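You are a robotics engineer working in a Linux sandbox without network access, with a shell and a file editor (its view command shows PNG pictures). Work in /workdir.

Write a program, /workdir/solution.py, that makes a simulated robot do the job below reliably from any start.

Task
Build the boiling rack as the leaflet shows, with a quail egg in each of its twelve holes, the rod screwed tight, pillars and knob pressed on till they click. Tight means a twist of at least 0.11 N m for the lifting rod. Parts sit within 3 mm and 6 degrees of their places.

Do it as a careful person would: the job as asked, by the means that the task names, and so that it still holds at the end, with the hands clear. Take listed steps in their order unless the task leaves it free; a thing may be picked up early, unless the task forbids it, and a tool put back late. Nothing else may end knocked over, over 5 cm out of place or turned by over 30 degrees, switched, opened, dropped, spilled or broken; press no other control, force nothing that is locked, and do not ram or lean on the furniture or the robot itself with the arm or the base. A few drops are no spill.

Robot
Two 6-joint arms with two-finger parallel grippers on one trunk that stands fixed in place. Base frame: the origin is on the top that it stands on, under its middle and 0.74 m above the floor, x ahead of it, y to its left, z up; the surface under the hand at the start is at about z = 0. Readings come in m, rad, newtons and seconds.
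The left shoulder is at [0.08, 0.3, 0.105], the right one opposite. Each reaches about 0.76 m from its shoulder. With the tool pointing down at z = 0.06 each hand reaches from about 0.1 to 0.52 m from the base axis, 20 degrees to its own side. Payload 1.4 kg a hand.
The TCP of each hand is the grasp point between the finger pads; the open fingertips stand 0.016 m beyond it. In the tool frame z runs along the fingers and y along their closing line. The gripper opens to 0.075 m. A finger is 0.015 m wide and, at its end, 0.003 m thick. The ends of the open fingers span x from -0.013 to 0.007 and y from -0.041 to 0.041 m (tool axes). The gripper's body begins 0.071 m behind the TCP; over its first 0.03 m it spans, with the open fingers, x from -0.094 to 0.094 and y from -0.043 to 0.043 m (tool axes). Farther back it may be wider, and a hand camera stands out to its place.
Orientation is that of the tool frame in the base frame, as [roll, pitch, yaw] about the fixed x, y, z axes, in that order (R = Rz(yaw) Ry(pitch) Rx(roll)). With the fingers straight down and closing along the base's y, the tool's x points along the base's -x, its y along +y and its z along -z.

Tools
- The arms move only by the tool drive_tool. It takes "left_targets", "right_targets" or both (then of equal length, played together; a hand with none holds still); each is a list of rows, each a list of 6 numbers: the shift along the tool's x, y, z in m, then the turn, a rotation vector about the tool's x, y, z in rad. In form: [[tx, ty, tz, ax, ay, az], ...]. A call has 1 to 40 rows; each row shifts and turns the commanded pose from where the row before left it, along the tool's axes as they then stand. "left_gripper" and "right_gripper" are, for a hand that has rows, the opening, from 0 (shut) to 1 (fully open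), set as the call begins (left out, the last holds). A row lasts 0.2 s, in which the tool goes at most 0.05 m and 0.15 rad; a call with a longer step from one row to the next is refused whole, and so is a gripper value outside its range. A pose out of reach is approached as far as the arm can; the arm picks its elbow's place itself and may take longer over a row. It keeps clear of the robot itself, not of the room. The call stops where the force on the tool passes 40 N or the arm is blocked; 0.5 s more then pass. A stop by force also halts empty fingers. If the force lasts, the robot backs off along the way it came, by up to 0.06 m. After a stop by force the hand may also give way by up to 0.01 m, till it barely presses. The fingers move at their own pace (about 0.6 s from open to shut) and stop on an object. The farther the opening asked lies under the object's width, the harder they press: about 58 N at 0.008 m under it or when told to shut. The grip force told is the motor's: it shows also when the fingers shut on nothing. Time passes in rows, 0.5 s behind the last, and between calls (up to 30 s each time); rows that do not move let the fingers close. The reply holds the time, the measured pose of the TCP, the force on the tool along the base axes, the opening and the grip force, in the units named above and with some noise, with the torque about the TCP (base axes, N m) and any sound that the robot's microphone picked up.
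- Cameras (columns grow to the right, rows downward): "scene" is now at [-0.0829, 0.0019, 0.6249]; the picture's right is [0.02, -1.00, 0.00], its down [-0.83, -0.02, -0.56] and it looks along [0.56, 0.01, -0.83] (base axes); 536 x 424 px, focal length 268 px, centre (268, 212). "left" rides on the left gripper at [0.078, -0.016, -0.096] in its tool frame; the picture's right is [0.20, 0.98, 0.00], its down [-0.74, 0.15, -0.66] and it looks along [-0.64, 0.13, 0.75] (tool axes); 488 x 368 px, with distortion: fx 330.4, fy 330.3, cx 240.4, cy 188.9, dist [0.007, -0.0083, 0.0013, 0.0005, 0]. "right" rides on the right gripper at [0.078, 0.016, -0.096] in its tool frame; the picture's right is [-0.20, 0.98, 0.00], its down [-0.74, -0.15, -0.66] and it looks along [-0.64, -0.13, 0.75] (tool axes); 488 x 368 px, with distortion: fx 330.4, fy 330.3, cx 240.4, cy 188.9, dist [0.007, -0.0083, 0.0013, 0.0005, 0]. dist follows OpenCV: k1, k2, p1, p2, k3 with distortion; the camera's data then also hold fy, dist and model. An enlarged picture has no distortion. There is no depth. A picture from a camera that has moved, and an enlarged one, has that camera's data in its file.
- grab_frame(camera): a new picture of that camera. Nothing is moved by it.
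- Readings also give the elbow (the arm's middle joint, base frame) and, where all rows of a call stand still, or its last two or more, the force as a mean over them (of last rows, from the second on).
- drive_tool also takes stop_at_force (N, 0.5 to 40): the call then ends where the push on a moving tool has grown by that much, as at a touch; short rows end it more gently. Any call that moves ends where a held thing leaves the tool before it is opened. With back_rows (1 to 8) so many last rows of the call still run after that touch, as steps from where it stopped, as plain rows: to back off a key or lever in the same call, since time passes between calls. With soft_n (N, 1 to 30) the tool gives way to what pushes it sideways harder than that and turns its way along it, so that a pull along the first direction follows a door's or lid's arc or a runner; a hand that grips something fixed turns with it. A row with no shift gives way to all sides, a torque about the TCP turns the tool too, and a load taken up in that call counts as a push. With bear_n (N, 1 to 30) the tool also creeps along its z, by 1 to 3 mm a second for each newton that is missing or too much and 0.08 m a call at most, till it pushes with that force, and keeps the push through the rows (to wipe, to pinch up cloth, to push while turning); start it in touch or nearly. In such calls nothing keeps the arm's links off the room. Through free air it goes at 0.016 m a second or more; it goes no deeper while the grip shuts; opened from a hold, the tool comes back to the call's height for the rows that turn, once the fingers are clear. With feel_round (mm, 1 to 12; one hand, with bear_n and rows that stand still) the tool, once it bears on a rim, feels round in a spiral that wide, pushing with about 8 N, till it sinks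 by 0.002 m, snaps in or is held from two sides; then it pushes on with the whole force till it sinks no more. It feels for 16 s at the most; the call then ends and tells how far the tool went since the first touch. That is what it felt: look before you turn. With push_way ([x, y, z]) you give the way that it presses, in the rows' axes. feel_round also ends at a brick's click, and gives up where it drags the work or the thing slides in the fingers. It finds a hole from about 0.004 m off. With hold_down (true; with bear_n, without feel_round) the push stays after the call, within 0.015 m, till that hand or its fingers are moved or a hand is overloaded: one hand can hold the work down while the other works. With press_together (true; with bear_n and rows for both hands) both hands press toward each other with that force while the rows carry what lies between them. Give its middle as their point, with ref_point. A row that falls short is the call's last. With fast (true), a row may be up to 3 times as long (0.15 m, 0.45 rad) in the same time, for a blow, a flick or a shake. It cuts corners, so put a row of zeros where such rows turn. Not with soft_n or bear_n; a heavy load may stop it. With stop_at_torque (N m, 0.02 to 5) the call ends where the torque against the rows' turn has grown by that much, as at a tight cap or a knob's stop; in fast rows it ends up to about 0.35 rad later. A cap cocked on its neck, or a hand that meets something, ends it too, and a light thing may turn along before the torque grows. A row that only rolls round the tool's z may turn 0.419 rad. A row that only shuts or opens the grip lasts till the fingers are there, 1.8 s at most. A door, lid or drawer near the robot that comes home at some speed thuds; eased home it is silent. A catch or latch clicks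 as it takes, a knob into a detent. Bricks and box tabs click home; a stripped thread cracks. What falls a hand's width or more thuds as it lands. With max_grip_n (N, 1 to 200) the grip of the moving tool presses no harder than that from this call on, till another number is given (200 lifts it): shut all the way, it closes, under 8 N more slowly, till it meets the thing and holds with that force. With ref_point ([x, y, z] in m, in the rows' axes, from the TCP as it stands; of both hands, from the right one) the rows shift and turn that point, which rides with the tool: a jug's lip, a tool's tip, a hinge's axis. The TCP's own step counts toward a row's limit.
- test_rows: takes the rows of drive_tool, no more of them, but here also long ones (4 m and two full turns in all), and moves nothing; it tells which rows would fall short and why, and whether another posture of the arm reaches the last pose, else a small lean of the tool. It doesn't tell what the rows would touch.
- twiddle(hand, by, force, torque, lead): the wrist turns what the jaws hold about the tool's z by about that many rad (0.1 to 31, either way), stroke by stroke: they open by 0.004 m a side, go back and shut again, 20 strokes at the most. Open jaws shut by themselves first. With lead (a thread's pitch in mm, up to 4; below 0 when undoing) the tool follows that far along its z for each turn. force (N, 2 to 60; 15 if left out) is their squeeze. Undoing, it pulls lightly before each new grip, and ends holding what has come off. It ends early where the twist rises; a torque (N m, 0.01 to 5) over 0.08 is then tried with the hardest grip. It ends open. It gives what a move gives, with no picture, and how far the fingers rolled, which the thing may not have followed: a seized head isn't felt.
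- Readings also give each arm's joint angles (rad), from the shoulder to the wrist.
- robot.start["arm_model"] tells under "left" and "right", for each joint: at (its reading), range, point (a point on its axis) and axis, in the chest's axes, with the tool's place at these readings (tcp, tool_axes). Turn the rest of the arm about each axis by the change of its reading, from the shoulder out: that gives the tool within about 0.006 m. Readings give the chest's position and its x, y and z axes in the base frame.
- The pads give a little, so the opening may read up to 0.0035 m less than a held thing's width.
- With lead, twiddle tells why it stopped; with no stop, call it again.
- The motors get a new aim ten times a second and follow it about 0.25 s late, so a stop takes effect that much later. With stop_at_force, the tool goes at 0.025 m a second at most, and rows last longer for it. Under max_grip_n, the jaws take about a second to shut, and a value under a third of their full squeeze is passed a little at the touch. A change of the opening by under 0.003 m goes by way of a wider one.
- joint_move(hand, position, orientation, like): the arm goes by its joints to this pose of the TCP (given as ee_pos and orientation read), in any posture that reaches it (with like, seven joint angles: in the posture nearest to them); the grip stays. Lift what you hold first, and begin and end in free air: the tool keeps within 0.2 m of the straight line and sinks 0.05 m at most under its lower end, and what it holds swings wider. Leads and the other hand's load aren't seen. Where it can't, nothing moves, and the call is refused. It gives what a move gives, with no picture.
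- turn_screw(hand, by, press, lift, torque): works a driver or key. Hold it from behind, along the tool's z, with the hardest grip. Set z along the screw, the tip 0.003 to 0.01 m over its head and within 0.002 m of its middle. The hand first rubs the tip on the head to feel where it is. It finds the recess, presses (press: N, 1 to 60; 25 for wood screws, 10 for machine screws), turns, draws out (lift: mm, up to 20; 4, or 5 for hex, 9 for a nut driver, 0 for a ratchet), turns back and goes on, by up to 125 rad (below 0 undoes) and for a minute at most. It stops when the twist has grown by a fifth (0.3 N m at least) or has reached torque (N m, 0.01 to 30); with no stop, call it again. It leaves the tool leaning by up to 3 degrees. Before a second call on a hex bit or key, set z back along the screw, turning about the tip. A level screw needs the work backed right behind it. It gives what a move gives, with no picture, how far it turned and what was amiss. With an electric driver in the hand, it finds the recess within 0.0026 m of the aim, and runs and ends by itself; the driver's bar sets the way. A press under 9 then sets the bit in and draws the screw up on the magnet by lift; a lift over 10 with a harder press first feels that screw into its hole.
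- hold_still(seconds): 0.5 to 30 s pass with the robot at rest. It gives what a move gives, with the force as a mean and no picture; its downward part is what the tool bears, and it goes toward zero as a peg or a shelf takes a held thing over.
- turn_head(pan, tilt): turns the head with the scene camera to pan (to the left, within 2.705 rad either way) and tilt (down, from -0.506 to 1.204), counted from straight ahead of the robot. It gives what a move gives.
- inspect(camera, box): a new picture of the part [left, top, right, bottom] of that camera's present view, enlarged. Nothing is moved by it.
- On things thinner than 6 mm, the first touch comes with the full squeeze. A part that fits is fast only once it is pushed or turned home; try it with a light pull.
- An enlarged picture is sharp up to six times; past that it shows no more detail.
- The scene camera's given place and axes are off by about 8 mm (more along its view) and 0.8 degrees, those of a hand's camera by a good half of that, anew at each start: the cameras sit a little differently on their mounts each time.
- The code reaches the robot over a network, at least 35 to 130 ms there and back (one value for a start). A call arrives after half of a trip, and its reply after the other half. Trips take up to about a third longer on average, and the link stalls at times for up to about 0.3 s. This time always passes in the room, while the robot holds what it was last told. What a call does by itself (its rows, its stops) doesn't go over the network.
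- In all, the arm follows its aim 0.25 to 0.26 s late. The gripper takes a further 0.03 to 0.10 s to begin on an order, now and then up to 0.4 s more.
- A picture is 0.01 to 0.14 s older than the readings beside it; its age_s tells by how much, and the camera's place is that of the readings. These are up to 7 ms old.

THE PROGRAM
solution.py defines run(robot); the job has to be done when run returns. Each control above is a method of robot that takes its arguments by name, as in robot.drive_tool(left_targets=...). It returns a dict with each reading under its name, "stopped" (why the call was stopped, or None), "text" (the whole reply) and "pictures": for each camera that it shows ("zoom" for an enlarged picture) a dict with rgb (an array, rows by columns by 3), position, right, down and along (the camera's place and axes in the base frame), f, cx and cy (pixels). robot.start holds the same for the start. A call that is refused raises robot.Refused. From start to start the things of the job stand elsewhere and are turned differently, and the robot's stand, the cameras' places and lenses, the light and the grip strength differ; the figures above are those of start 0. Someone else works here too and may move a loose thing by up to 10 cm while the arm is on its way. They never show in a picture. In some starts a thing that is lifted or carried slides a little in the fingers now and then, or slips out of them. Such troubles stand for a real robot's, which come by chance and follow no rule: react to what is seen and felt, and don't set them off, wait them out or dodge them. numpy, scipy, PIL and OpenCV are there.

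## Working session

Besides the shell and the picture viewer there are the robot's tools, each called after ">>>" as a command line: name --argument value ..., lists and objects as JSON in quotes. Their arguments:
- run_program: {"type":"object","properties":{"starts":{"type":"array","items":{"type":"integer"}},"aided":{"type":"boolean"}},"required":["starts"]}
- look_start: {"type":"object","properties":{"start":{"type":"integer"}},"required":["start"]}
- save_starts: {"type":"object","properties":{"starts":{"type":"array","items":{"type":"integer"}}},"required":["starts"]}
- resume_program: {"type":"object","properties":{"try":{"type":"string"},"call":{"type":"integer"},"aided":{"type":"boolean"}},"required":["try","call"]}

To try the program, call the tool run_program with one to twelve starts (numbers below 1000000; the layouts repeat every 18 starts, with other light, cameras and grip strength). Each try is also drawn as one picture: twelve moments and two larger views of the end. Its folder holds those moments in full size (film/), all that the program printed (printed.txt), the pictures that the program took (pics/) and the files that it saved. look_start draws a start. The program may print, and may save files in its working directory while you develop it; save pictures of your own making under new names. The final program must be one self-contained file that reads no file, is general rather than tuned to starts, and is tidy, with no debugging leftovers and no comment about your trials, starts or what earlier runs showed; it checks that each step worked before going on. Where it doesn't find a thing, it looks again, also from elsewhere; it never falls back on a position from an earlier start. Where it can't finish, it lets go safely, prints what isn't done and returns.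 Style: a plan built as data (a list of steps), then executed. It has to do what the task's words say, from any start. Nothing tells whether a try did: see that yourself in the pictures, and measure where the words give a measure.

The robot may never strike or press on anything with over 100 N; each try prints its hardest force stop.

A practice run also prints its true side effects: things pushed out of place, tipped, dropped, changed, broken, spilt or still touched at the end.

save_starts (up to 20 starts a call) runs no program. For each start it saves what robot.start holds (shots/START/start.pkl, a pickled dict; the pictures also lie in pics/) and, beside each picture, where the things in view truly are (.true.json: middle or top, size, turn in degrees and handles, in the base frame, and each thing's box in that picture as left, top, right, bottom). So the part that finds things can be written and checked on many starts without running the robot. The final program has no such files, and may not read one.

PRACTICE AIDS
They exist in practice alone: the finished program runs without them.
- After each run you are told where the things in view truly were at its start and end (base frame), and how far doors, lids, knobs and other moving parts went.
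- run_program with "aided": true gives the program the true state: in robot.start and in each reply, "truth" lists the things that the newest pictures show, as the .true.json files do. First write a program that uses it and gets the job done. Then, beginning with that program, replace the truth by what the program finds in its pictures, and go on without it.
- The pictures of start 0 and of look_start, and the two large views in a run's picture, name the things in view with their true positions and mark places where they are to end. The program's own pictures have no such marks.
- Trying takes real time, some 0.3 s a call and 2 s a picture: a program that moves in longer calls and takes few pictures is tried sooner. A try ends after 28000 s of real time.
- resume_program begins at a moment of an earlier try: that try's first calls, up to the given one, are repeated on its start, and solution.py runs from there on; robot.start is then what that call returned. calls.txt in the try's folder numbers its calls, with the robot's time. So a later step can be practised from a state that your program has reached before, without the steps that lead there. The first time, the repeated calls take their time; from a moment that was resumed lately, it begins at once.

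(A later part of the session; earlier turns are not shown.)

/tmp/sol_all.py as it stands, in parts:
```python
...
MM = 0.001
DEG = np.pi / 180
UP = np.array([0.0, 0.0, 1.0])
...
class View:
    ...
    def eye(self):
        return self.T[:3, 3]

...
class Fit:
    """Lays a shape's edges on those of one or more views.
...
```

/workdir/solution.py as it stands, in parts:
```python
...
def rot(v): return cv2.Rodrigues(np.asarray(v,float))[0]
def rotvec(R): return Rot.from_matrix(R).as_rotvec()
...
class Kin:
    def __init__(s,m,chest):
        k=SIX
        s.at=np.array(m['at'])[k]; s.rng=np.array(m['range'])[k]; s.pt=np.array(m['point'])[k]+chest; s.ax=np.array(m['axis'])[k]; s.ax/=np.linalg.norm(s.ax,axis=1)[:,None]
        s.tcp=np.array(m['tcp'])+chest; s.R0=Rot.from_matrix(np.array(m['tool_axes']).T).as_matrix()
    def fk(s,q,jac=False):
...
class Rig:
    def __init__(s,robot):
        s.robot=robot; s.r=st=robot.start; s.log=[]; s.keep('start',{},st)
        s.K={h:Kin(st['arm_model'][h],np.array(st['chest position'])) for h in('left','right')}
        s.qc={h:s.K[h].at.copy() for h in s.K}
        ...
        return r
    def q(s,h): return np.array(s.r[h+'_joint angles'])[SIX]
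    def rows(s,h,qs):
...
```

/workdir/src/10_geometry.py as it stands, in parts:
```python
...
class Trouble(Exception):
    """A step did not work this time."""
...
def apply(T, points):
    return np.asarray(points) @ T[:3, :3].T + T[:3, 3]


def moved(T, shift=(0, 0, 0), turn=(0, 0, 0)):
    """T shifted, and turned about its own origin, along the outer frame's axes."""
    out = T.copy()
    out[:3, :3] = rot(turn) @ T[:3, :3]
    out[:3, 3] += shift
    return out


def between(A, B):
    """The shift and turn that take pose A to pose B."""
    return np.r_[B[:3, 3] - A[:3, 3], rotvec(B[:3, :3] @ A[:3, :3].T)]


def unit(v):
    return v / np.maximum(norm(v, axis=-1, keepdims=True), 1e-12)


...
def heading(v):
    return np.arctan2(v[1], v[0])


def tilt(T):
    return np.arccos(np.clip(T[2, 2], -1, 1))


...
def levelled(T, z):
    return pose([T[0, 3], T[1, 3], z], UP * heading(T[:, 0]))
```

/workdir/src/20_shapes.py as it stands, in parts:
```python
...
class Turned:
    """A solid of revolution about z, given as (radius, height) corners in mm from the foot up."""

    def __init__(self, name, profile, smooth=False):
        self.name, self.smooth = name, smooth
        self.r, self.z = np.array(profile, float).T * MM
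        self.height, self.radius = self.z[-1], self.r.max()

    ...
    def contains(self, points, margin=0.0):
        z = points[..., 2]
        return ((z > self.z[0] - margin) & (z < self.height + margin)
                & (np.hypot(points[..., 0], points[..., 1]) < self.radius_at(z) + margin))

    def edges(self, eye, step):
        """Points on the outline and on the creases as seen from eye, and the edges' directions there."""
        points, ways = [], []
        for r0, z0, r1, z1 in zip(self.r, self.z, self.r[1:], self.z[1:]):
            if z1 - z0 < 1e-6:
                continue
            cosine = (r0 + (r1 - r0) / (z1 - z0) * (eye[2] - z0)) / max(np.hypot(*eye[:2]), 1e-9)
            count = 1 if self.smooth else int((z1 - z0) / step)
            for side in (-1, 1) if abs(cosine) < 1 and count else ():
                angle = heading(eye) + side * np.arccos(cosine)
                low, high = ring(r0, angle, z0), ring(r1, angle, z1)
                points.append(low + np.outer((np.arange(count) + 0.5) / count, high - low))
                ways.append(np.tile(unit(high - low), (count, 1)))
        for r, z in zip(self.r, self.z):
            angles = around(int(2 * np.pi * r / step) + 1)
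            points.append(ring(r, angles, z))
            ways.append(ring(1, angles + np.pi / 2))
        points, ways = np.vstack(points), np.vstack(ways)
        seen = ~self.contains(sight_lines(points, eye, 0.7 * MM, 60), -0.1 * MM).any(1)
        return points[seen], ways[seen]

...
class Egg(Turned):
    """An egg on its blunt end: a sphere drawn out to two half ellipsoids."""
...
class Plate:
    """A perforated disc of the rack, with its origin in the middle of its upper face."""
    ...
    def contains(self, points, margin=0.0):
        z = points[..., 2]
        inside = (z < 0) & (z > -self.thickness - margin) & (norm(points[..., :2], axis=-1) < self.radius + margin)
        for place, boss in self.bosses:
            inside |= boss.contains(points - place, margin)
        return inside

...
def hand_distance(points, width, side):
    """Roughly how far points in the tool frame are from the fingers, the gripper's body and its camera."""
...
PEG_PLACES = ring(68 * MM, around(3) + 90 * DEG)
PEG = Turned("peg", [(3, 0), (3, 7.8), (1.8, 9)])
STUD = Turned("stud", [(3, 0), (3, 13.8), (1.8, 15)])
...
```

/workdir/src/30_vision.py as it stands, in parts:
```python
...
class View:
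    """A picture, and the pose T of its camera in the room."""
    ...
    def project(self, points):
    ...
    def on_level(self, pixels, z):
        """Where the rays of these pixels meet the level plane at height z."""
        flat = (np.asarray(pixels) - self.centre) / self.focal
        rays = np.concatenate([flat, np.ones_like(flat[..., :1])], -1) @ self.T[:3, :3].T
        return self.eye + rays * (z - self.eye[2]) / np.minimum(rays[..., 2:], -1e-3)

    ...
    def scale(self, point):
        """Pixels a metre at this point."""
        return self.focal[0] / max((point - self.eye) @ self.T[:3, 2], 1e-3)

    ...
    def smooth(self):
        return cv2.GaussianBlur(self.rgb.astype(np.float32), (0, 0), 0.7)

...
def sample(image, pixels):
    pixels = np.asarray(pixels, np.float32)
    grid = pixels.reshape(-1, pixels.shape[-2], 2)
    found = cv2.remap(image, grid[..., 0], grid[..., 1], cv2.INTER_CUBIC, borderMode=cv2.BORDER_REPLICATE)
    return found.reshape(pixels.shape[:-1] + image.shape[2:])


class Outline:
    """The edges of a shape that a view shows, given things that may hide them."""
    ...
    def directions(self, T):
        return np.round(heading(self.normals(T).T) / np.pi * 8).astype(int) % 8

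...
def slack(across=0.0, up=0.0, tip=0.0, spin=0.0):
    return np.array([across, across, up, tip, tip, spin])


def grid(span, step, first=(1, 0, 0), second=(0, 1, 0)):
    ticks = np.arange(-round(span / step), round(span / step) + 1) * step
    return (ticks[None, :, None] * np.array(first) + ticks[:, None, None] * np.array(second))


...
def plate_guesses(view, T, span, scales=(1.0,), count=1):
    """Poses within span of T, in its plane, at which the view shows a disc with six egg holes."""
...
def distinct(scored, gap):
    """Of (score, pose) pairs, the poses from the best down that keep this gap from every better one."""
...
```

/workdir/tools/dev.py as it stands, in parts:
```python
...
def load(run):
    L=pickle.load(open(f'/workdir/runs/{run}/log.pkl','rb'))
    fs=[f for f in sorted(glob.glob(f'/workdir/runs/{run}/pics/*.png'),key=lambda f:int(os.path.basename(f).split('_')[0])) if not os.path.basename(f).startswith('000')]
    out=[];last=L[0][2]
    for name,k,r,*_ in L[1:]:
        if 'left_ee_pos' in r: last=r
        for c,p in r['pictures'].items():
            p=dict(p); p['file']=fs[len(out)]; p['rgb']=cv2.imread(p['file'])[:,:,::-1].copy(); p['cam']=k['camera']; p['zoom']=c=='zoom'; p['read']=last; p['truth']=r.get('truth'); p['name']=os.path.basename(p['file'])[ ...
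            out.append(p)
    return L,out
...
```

View /tmp/m.png

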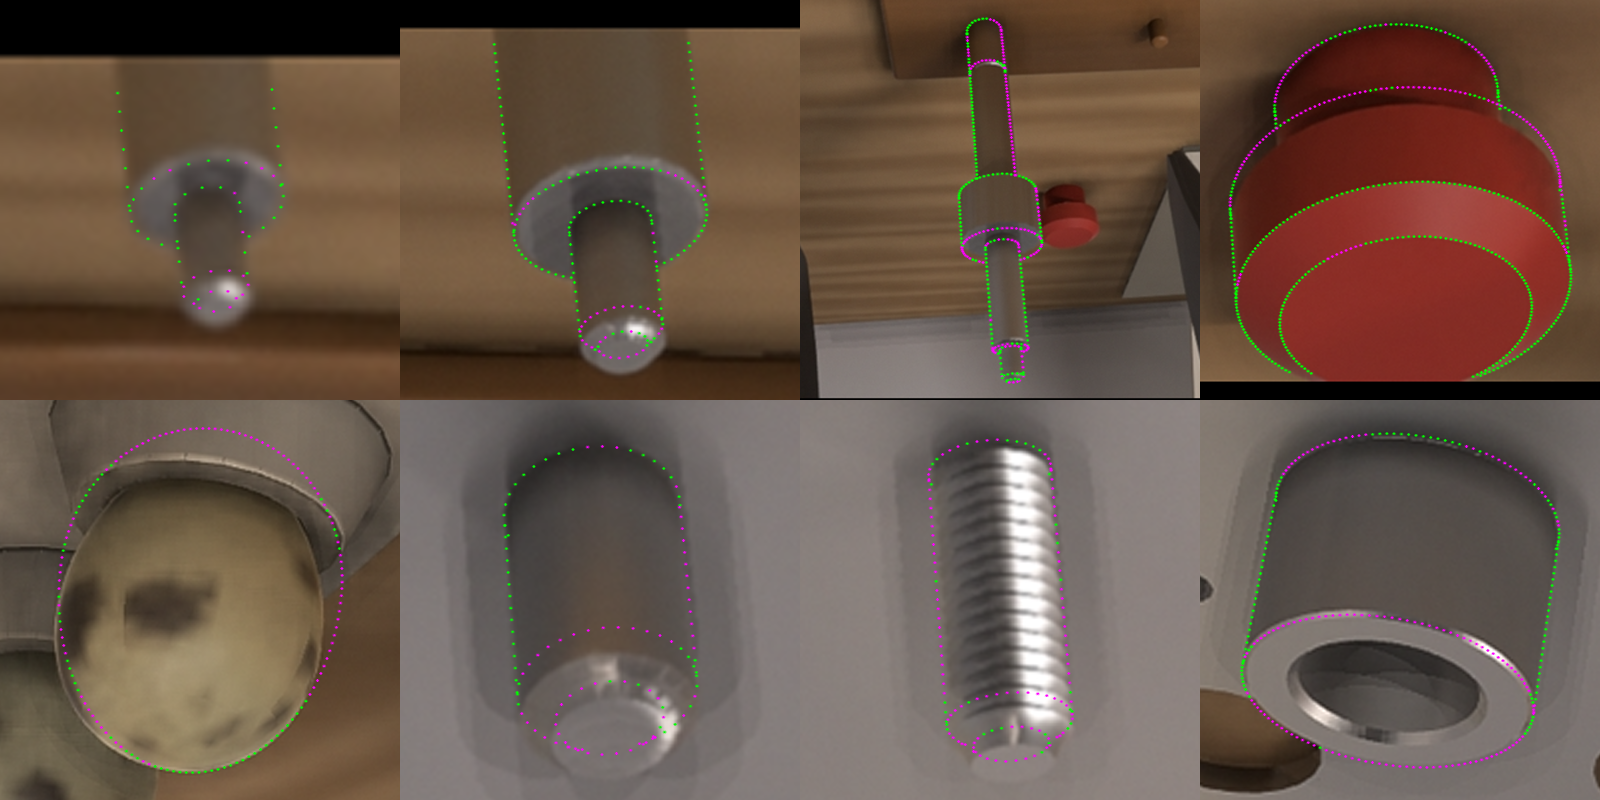

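```bash
cd /workdir; python3 - <<'EOF'
s=open('src/20_shapes.py').read()
i=s.index('PEG = Turned')
s=s[:i]+'''PEG = Turned("peg", [(3, 0), (3, 9), (2, 10)])
STUD = Turned("stud", [(3, 0), (3, 15), (2, 16)])
HUB = Turned("hub", [(12, 0), (12, 16.7)])
BASE = Plate("base", [], [(place, PEG) for place in PEG_PLACES] + [(np.zeros(3), STUD)])
TIER = Plate("upper tier", [(place, 3.9 * MM) for place in PEG_PLACES], [(np.zeros(3), HUB)])
PILLAR = Turned("pillar", [(7, 0), (7, 11), (7, 46), (3, 46), (3, 55), (2, 56)])
ROD = Turned("rod", [(6, 0), (6, 17), (6, 65), (12, 65), (12, 84), (5, 84), (5, 115), (3, 115), (3, 124), (2, 125)])
KNOB = Turned("knob", [(11, 0), (11, 14), (16, 14), (16, 23), (12, 26)])
EGG = Egg("egg", 13.5, 15, 19)
CUP = Turned("cup", [(19, -6), (15, 8)])  # of the egg holder, from its egg's foot

BASE_TOP = 15 * MM  # heights over the table
BOARD_TOP = 8 * MM
EGG_IN_CUP = 6 * MM


'''
s=s.replace('''    def __init__(self, name, profile, smooth=False):
        self.name, self.smooth = name, smooth
''','''    def __init__(self, name, profile):
        self.name = name
''').replace("count = 1 if self.smooth else int((z1 - z0) / step)","count = int((z1 - z0) / step)")
open('src/20_shapes.py','w').write(s)
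EOF
cat > src/40_arm.py <<'EOF'
# ---------------------------------------------------------------- the arms

JOINTS = [0, 1, 3, 4, 5, 6]
PARKED = np.array([-0.2, -0.45, 1.6, 1.4, 1.57, 0.0])
FRICTION = np.array([5, 8, 9, 3.5, 4.5, 5.5]) * 1e-3  # how far each joint comes to rest short of its aim
FULL_OPENING = 75 * MM
FINGERTIP = np.array([6.0, 0.0, 15.5]) * MM  # the corner that the hand's camera sees


def tool_pose(point, yaw, lean, pinch=(0, 0, 0)):
    """The tool with its camera facing along yaw, its fingers leaning that way, and pinch (tool frame) at point."""
    return pose(point, UP * yaw) @ pose(turn=[0, np.pi - lean, 0]) @ pose(-np.asarray(pinch, float))


class Arm:
    """One arm: its kinematics with the errors found by calibration, its camera and its moves."""

    def __init__(self, robot, name):
        self.robot, self.name, self.side = robot, name, 1 if name == "left" else -1
        model, chest = robot.start["arm_model"][name], np.array(robot.start["chest position"])
        self.home, self.limits = np.array(model["at"])[JOINTS], np.array(model["range"])[JOINTS]
        self.points, self.axes = np.array(model["point"])[JOINTS] + chest, unit(np.array(model["axis"])[JOINTS])
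        self.home_tool = pose(model["tcp"] + chest, rotvec(np.transpose(model["tool_axes"])))
        self.offsets, self.sag, self.shift = np.zeros(6), np.zeros(6), np.zeros(3)
        self.reply, self.aim, self.opening = robot.start, self.home.copy(), FULL_OPENING
        self.mount = inv(self.told_pose()) @ View(robot.start["pictures"][name]).told
        self.load, self.grasp, self.sounds = None, None, []

    def read(self, what):
        return np.array(self.reply[f"{self.name}_{what}"])

    @property
    def joints(self):
        return self.read("joint angles")[JOINTS]

    @property
    def width(self):
        return float(self.read("width"))

    def told_pose(self):
        return pose(self.read("ee_pos"), Rotation.from_euler("xyz", self.read("orientation")).as_rotvec())

    def chain(self, q):
        """The tool's pose and the Jacobian of an arm without errors."""
        R, t, axes, points = np.eye(3), np.zeros(3), np.empty((6, 3)), np.empty((6, 3))
        for i, (axis, point) in enumerate(zip(self.axes, self.points)):
            axes[i], points[i] = R @ axis, R @ point + t
            R = R @ rot(axis * (q[i] - self.home[i]))
            t = points[i] - R @ point
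        T = np.eye(4)
        T[:3, :3], T[:3, 3] = R, t
        T = T @ self.home_tool
        return T, np.vstack([np.cross(axes, T[:3, 3] - points).T, axes.T])

    def bend(self, q):
        """How far the hand's weight bends each joint."""
        T, J = self.chain(q)
        return -self.sag * (J[2] + np.cross(J[3:].T, T[:3, :3] @ [-0.04, 0, -0.11])[:, 2])

    def pose_at(self, q):
        q = q + self.offsets
        return moved(self.chain(q + self.bend(q))[0], self.shift)

    @property
    def pose(self):
        return self.pose_at(self.joints)

    def jacobian(self, point):
        """How the joints shift and turn this point of the tool frame."""
        T, J = self.chain(self.joints + self.offsets)
        J[:3] += np.cross(J[3:].T, T[:3, :3] @ point).T
        return J

    def solve(self, goal, margin=0.05):
        """The joint readings that put the tool at goal, or None if it is out of reach."""
        goal = moved(goal, -self.shift)
        swing = heading(apply(goal, [-0.044, 0, -0.165]) - self.points[0])
        roll = heading(rot(-UP * (swing + np.pi / 2)) @ goal[:3, 1])
        q = np.array([swing * self.axes[0, 2], 0.4, 1.5, 1.0, np.pi / 2, roll * np.sign(self.axes[5, 2])])
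        for _ in range(16):
            T, J = self.chain(q)
            error = between(T, goal)
            if norm(error) < 2e-5:
                q = q - self.offsets - self.bend(q)
                return q if self.leeway(q) > margin else None
            step = J.T @ np.linalg.solve(J @ J.T + 1e-6 * np.eye(6), error)
            q = q + step * min(1, 0.6 / abs(step).max())
        return None

    def leeway(self, q):
        """The angle left before a joint meets its end."""
        both = np.array([q, q + self.offsets])
        return min((both - self.limits[:, 0]).min(), (self.limits[:, 1] - both).min())

    def solve_leaning(self, goal):
        """Like solve, but the tool may lean outward as far as it takes."""
        axis = unit(np.cross(goal[:3, 3] - self.points[0], UP))
        options = (self.solve(moved(goal, turn=axis * lean * DEG), 0.02) for lean in range(0, 50, 4))
        return next((q for q in options if q is not None), None)

    def reach(self, point):
        return norm((point - self.points[0])[:2])

    def cover(self, T=None):
        """A test for points that lie in the hand."""
        into_tool, width = inv(self.pose if T is None else T), self.width

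        def inside(points):
            local = apply(into_tool, points)
            near = (norm(local, axis=-1) < 0.25) & (local[..., 0] < 0.01) & (local[..., 2] < 0.02)
            near[near] = hand_distance(local[near], width, self.side) < 1 * MM
            return near
        return inside

    def drive(self, path, stride=0.045, opening=None, **options):
        """Moves through these joint aims, with at least one row for each. Tells whether it got through."""
        rows, aim = [], self.aim
        for q in path:
            count = 1
            while True:
                poses = [self.chain(step)[0] for step in np.linspace(aim, q, count + 1)]
                steps = np.array([between(np.eye(4), inv(a) @ b) for a, b in zip(poses, poses[1:])])
                excess = max(norm(steps[:, :3], axis=1).max() / stride, norm(steps[:, 3:], axis=1).max() / 0.145)
                if excess <= 1:
                    break
                count = max(count + 1, int(count * excess))
            rows, aim = rows + steps.tolist(), np.array(q, float)
        if opening is not None:
            self.opening = float(np.clip(opening, 0, FULL_OPENING))
            options[f"{self.name}_gripper"] = self.opening / FULL_OPENING
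        for first in range(0, len(rows), 40):
            self.note(self.robot.drive_tool(**{f"{self.name}_targets": rows[first:first + 40]}, **options))
            if self.reply["stopped"] or "out of reach" in self.reply["text"]:
                self.aim = self.joints
                return False
        self.aim = aim
        return True

    def note(self, reply):
        self.reply = reply
        self.sounds += [str(value) for key, value in reply.items() if "sound" in key or "heard" in key]

    def rest(self, rows=1, **options):
        self.drive([self.aim] * rows, **options)

    def line(self, goal, start=None):
        """Joint aims along the straight line to goal."""
        start = self.pose_at(self.aim) if start is None else start
        change = between(start, goal)
        count = int(max(norm(change[:3]) / 0.015, norm(change[3:]) / 0.14)) + 1
        path = [self.solve(moved(start, *np.split(change * part, 2)), 0.005) for part in np.arange(1, count + 1) / count]
        if any(q is None for q in path):
            raise Trouble(f"the {self.name} hand can't reach along its way")
        return path

    def look(self, point=None, radius=0.0, T=None):
        """A picture from the hand's camera; with a point, an enlarged one of its surroundings."""
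        camera = (self.pose if T is None else T) @ self.mount
        if point is None:
            return View(self.robot.grab_frame(camera=self.name)["pictures"][self.name], camera)
        return enlarge(self.robot, self.name, View(self.robot.start["pictures"][self.name], camera), point, radius)

    def calibrate(self, sightings, pictures):
        """Fits the arm's errors to (joint readings, true camera pose) pairs. Returns the misfit of each."""
        self.mount = moved(self.mount, FINGERTIP - self.fingertips(pictures))
        mount = self.mount
        spread = np.r_[[0.05] * 6, [1e-4, 0.03, 0.05, 0.08, 0.08, 1e-4], [0.015] * 3, [0.01] * 3, [0.001] * 3]
        usual = np.r_[np.zeros(9), 0.1, 0.1, np.zeros(10)]
        play = np.array([2.2, 0.9, 0.9, 1.0, 1.6, 1.3]) * 1e-3
        whiten = []
        for q, _ in sightings:
            J = self.chain(q)[1] * play
            whiten.append(inv(np.linalg.cholesky(J @ J.T + np.diag(np.repeat([0.4 * MM, 0.08 * DEG], 3) ** 2))))

        def misfit(scaled):
            self.offsets, self.sag, self.shift, turn, slip = np.split(usual + scaled * spread, [6, 12, 15, 18])
            self.mount = pose(FINGERTIP, turn) @ pose(-FINGERTIP) @ mount
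            return np.array([W @ between(self.pose_at(q) @ pose(slip), camera @ inv(self.mount))
                             for W, (q, camera) in zip(whiten, sightings)])

        best = least_squares(lambda x: np.r_[misfit(x).ravel(), x], np.zeros(21), loss="soft_l1", f_scale=2.5).x
        return norm(misfit(best), axis=1)

    def fingertips(self, views):
        """Where the open fingers' tips show in the tool frame. The median of the views blurs all else away."""
        view = View(self.robot.start["pictures"][self.name], self.mount)
        image = np.percentile([v.smooth[..., 0] for v in views], 60, axis=0).astype(np.float32)
        spread = np.outer([-1, 1], [0, FULL_OPENING / 2 + 1 * MM, 0])
        tips = []
        for expected in view.project(FINGERTIP + spread):
            pixels = expected + grid(55, 0.25, (1, 0), (0, 1))
            patch = sample(image, pixels)
            dark = patch < (np.percentile(patch, 1) + np.percentile(patch, 55)) / 2
            _, labels = cv2.connectedComponents(dark.astype(np.uint8))
            finger = pixels[labels == np.bincount(labels[-1][dark[-1]]).argmax()]
            outward = unit(np.diff(view.project(FINGERTIP + spread), axis=0)[0])[::-1] * [1, -1]
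            extent = finger @ outward
            end = finger[extent > extent.max() - 2.5].mean(0)
            tips.append(end + outward * (extent.max() - end @ outward))
        return least_squares(lambda tip: (view.project(tip + spread) - tips).ravel(), FINGERTIP).x


def enlarge(robot, camera, view, point, radius):
    """An enlarged picture of what lies within radius of point, from the camera that has this view."""
    half = view.size / 2 * np.clip(2 * radius * view.scale(point) / view.size[1], 1 / 6, 0.95)
    middle = np.clip(view.project(point), half, view.size - half)
    box = np.round(np.r_[middle - half, middle + half]).astype(int).tolist()
    return View(robot.inspect(camera=camera, box=box)["pictures"]["zoom"], view.T)


EOF
cat > src/50_room.py <<'EOF'
# ---------------------------------------------------------------- the things on the table

class Thing:
    def __init__(self, shape, T):
        self.shape, self.T = shape, T

    @property
    def middle(self):
        return apply(self.T, UP * getattr(self.shape, "height", 0) / 2)

    def cloud(self):
        return apply(self.T, self.shape.cloud)

    def cover(self, margin=0.5 * MM):
        into_thing, middle = inv(self.T), self.middle
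        extent = norm(self.cloud() - middle, axis=1).max() + margin

        def inside(points):
            near = abs(points[..., 0] - middle[0]) < extent
            near[near] = self.shape.contains(apply(into_thing, points[near]), margin)
            return near
        return inside


def find_plates(robot, wide):
    """The base and the upper tier as the head camera sees them, by their shapes."""
    found = {}
    for guess in plate_guesses(wide, pose([0.35, 0, 0.01]), 0.55, count=4):
        view = enlarge(robot, "scene", wide, guess[:3, 3], 0.09)
        guess = plate_guesses(view, guess, 0.02, (0.96, 1, 1.04))[0]
        fit = Fit([view], BASE, guess, slack(0.03, 0.03, 0.05, 0.1), reach=4 * MM)
        fit = Fit([view], BASE, fit.T, slack(0.03, 0.03, 0.05, 0.1))
        if fit.share < 0.6:
            continue
        turns = [fit.T, fit.T @ pose(turn=UP * 60 * DEG)]
        if Fit([view], HUB, fit.T, slack(0.3 * MM)).share > 0.4:
            fits = [Fit([view], TIER, T, slack(0.03, 0.03, 0.05, 0.1)) for T in turns]
            found.setdefault(TIER, max(fits, key=lambda f: f.count).T)
        else:
            pegs = [sum(Outline(view, PEG, T @ pose(place)).score(T @ pose(place), np.zeros((1, 3)))[0]
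                        for place in PEG_PLACES) for T in turns]
            found.setdefault(BASE, turns[np.argmax(pegs)])
        if len(found) == 2:
            break
    return found


def spot(view, shape, lie, least):
    """(score, pose) wherever the view shows the outline of the shape, in the pose lie but for a level shift."""
    middle = apply(lie, UP * shape.height / 2)
    pad, (width, height) = 200, view.size
    maps = np.pad(view.edge_maps, ((0, 0), (pad, pad), (pad, pad)))
    score = np.zeros((height, width), np.float32)
    for rows in np.array_split(np.arange(height), 7):
        for columns in np.array_split(np.arange(width), 9):
            centre = np.array([columns.mean(), rows.mean()])
            T = moved(lie, view.on_level(centre, middle[2]) - middle)
            if view.scale(T[:3, 3]) < 700:
                continue
            outline = Outline(view, shape, T, spacing=2)
            offsets = np.round(outline.pixels(T) - centre).astype(int).clip(-pad, pad) + pad + [columns[0], rows[0]]
            total = sum(maps[d, y:y + len(rows), x:x + len(columns)] for d, (x, y) in zip(outline.directions(T), offsets))
            score[rows[0]:rows[-1] + 1, columns[0]:columns[-1] + 1] = total / max(len(offsets), 20)
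    peaks = np.argwhere((score > least) & (score == cv2.dilate(score, np.ones((15, 15)))))
    return [(score[y, x], moved(lie, view.on_level([x, y], middle[2]) - middle)) for y, x in peaks]


EOF
cat > tools/logwrap.py <<'EOF'


# ---- development only
import pickle as _pickle, time as _time, traceback as _tb
np.set_printoptions(suppress=True, precision=2, linewidth=200)
class _Logged:
    def __init__(self, robot):
        self._robot, self.start, self.Refused, self.log = robot, robot.start, robot.Refused, []
        self.truth = robot.start.get("truth")
        self.log.append(("start", {}, robot.start))
    def __getattr__(self, name):
        def call(**k):
            r = getattr(self._robot, name)(**k)
            d = dict(r); d["pictures"] = {c: {a: b for a, b in p.items() if a != "rgb"} for c, p in r.get("pictures", {}).items()}
            self.log.append((name, k, d))
            self.truth = r.get("truth") or self.truth
            odd = [l for l in r["text"].split("\n") if not l.startswith(("t:", "left_", "right_", "chest", "head", "taken", "left joints allow", "right joints allow")) and "an f, cx" not in l]
            if odd: print(f"   [{len(self.log)-1} {name}]", " | ".join(odd)[:400])
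            return r
        return call
_run = run
def run(robot):
    global _R
    _R = r = _Logged(robot); t = _time.time(); c = _time.process_time()
    try:
        _run(r)
    except Exception:
        print(_tb.format_exc())
    _pickle.dump(r.log, open("log.pkl", "wb"))
    print("real", round(_time.time() - t), "cpu", round(_time.process_time() - c), "calls", len(r.log) - 1)
    print(" " * 3000)
def dbg(*a):
    print(f"  {len(_R.log)-1}:", *[round(float(x), 3) if isinstance(x, (float, np.floating)) else x for x in a])
EOF
cat > tools/build.sh <<'EOF'
#!/bin/bash
# build.sh            -> clean solution.py (dbg lines stripped)
# build.sh dev [exp]  -> with logging wrapper (and an experiment that overrides run)
cd /workdir
if [ "$1" = dev ]; then cat src/[0-9]*.py $2 tools/logwrap.py > solution.py; else cat src/[0-9]*.py | grep -v '^\s*dbg(' > solution.py; fi
python3 -m py_compile solution.py && wc -l solution.py
EOF
chmod +x tools/build.sh; echo 'def dbg(*a): print("  ",*[round(float(x),3) if isinstance(x,(float,np.floating)) else x for x in a])' >> tools/dev.py
cat > /tmp/g.py <<'EOF'
import sys,time; sys.path.insert(0,'tools')
from dev import *
for s in (0,1,3,14):
    L,P=load(f'004_start{s}'); V=[View(p) for p in P[:9]]
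    class R:
        def inspect(self,camera,box):
            c=V[0].on_level([(box[0]+box[2])/2,(box[1]+box[3])/2],0.01)
            return {'pictures':{'zoom':P[1+np.argmin([norm(c-t['centre']) for t in L[0][2]['truth'][:2]])]}}
    t=time.time(); f=find_plates(R(),V[0]); print(s,time.time()-t,[(k.name,T[:3,3],heading(T[:,0])/DEG%120) for k,T in f.items()],[t['yaw']%120 for t in L[0][2]['truth'][:2]])
    C=levelled(f[BASE],BASE_TOP)@inv(f[BASE]); print((C@f[TIER])[:3,3],tilt(C@f[TIER])/DEG)
    for v in V: v.T=C@v.T
    for sh,z in ((PILLAR,0),(ROD,0.008),(KNOB,0),(EGG,0.006)):
        t=time.time(); c=sum((spot(v,sh,pose(UP*z),0.12) for v in V[3:]),[]); k=distinct(c,0.015)
        print(sh.name,round(time.time()-t,1),' '.join('%.2f(%d,%d)'%([a for a,b in c if b is T][0],*T[:2,3]*1000) for T in k[:15 if sh is EGG else 6]))
EOF
python3 /tmp/g.py
```

```text
0 0.9515318870544434 [('upper tier', array([0.388, 0.255, 0.006]), np.float64(102.2955303096534)), ('base', array([0.269, 0.047, 0.018]), np.float64(24.80042516519317))] [25.0, 102.0]
[0.388 0.256 0.003] 0.061074397757861026
pillar 1.3 0.45(441,-114) 0.41(469,21) 0.40(264,-244) 0.37(330,488) 0.33(258,471) 0.32(253,-21)
rod 1.3 0.38(414,-271) 0.30(319,474) 0.25(629,-22) 0.23(652,42) 0.21(252,462) 0.21(625,458)
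knob 0.8 0.54(544,-233) 0.40(716,-24) 0.40(180,-109) 0.38(131,-116) 0.34(219,188) 0.33(138,-167)
egg 0.7 0.57(130,-116) 0.57(180,-109) 0.57(187,-159) 0.57(137,-166) 0.53(706,-23) 0.53(219,189) 0.48(144,-216) 0.48(157,282) 0.47(380,251) 0.45(168,183) 0.45(164,233) 0.45(206,287) 0.43(561,116) 0.43(195,-210) 0.42(561,158)
1 0.8348243236541748 [('upper tier', array([0.426, 0.159, 0.001]), np.float64(67.32513269492027)), ('base', array([ 0.348, -0.061,  0.016]), np.float64(30.80649219701063))] [31.0, 68.0]
[0.426 0.159 0.003] 0.017216441751563154
pillar 1.2 0.38(181,-34) 0.38(412,-456) 0.37(383,361) 0.36(322,361) 0.29(428,349) 0.26(378,339)
rod 1.5 0.33(462,-353) 0.31(380,361) 0.28(308,348) 0.24(678,337) 0.23(363,329) 0.23(379,342)
knob 0.8 0.54(334,-228) 0.34(254,-225) 0.32(198,93) 0.32(204,-232) 0.31(272,-325) 0.31(176,141)
egg 0.7 0.56(261,-273) 0.55(269,-322) 0.53(178,139) 0.53(211,-281) 0.52(253,-223) 0.52(159,186) 0.51(242,111) 0.51(203,-232) 0.47(224,157) 0.46(196,92) 0.46(416,155) 0.44(331,-227) 0.44(219,-331) 0.42(618,-20) 0.41(618,-62)
3 0.6729288101196289 [('base', array([ 0.273, -0.067,  0.007]), np.float64(25.29374538968513)), ('upper tier', array([ 0.444,  0.142, -0.006]), np.float64(15.620987061866138))] [26.0, 16.0]
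[0.444 0.142 0.003] 0.032136734127087105
pillar 1.0 0.40(582,-331) 0.38(631,-323) 0.36(117,-185) 0.28(270,1) 0.26(234,-126) 0.25(469,-313)
rod 1.1 0.39(447,-300) 0.22(627,-34) 0.20(620,-575) 0.20(650,-595) 0.20(618,-249) 0.20(571,-228)
knob 0.8 0.47(485,-150) 0.34(238,-242) 0.33(207,98) 0.31(270,-17) 0.30(261,-115) 0.30(239,-293)
egg 0.6 0.53(288,-340) 0.52(237,-241) 0.51(287,-289) 0.50(238,-292) 0.48(217,147) 0.47(266,136) 0.47(206,98) 0.47(239,-339) 0.46(287,-240) 0.45(631,57) 0.44(229,196) 0.43(279,185) 0.43(255,86) 0.41(630,100) 0.40(434,139)
14 0.8226962089538574 [('upper tier', array([0.454, 0.21 , 0.013]), np.float64(25.262787800911298)), ('base', array([0.429, 0.028, 0.026]), np.float64(27.39827067889358))] [28.0, 26.0]
[0.454 0.21  0.003] 0.007677198194246034
pillar 1.1 0.43(298,-336) 0.42(243,-64) 0.35(160,-110) 0.27(631,-189) 0.27(651,-192) 0.27(672,-195)
rod 1.1 0.37(447,-270) 0.24(604,-183) 0.23(585,-180) 0.22(663,-204) 0.22(649,-190) 0.21(624,-187)
knob 0.8 0.52(131,-166) 0.38(252,-123) 0.37(149,112) 0.37(195,94) 0.35(255,-173) 0.33(303,-120)
egg 0.7 0.61(165,157) 0.61(194,93) 0.59(253,-173) 0.59(304,-170) 0.56(256,-222) 0.56(147,111) 0.56(250,-122) 0.52(212,140) 0.52(305,-219) 0.51(300,-120) 0.48(183,204) 0.48(132,-166) 0.45(636,107) 0.43(229,186) 0.42(635,151)
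```

```bash
cd /workdir && ls -la . src tools exp runs
```

```text
.:
total 48
drwxr-xr-x  9 agent agent 4096 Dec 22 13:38 .
drwxr-xr-x 22 root  root  4096 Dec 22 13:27 ..
drwxr-xr-x  2 agent agent 4096 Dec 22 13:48 exp
drwxr-xr-x  2 agent agent 4096 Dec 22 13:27 pics
drwxr-xr-x 13 agent agent 4096 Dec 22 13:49 runs
drwxr-xr-x 20 agent agent 4096 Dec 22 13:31 shots
-rw-r--r--  1 agent agent 6552 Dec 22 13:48 solution.py
drwxr-xr-x  2 agent agent 4096 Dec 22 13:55 src
drwxr-xr-x  3 agent agent 4096 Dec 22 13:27 start0
drwxr-xr-x  2 agent agent 4096 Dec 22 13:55 tools

exp:
total 20
drwxr-xr-x 2 agent agent 4096 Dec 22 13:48 .
drwxr-xr-x 9 agent agent 4096 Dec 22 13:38 ..
-rw-r--r-- 1 agent agent 2474 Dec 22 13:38 e1.py
-rw-r--r-- 1 agent agent 3296 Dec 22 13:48 e2.py
-rw-r--r-- 1 agent agent 3256 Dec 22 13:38 lib0.py

runs:
total 52
drwxr-xr-x 13 agent agent 4096 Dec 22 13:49 .
drwxr-xr-x  9 agent agent 4096 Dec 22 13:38 ..
drwxr-xr-x  4 agent agent 4096 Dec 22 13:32 002_start0
drwxr-xr-x  4 agent agent 4096 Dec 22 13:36 003_start0
drwxr-xr-x  4 agent agent 4096 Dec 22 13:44 004_start0
drwxr-xr-x  4 agent agent 4096 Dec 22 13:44 004_start1
drwxr-xr-x  4 agent agent 4096 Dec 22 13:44 004_start14
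drwxr-xr-x  4 agent agent 4096 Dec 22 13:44 004_start3
drwxr-xr-x  4 agent agent 4096 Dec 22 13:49 005_start0
drwxr-xr-x  4 agent agent 4096 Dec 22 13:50 005_start1
drwxr-xr-x  4 agent agent 4096 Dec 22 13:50 005_start3
drwxr-xr-x  4 agent agent 4096 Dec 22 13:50 005_start6
drwxr-xr-x  4 agent agent 4096 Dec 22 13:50 005_start7

src:
total 48
drwxr-xr-x 2 agent agent  4096 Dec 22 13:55 .
drwxr-xr-x 9 agent agent  4096 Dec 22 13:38 ..
-rw-r--r-- 1 agent agent  2124 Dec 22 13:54 10_geometry.py
-rw-r--r-- 1 agent agent  7225 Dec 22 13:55 20_shapes.py
-rw-r--r-- 1 agent agent 10537 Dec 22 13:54 30_vision.py
-rw-r--r-- 1 agent agent 10512 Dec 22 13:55 40_arm.py
-rw-r--r-- 1 agent agent  3126 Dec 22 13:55 50_room.py

tools:
total 36
drwxr-xr-x 2 agent agent 4096 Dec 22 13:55 .
drwxr-xr-x 9 agent agent 4096 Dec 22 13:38 ..
-rwxr-xr-x 1 agent agent  367 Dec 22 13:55 build.sh
-rw-r--r-- 1 agent agent 1333 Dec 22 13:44 data0.py
-rw-r--r-- 1 agent agent 1844 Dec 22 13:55 dev.py
-rw-r--r-- 1 agent agent 3755 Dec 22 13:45 fit0.py
-rw-r--r-- 1 agent agent 1297 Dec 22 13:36 kin0.py
-rw-r--r-- 1 agent agent 1530 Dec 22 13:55 logwrap.py
-rwxr-xr-x 1 agent agent  665 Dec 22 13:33 mont.py
```

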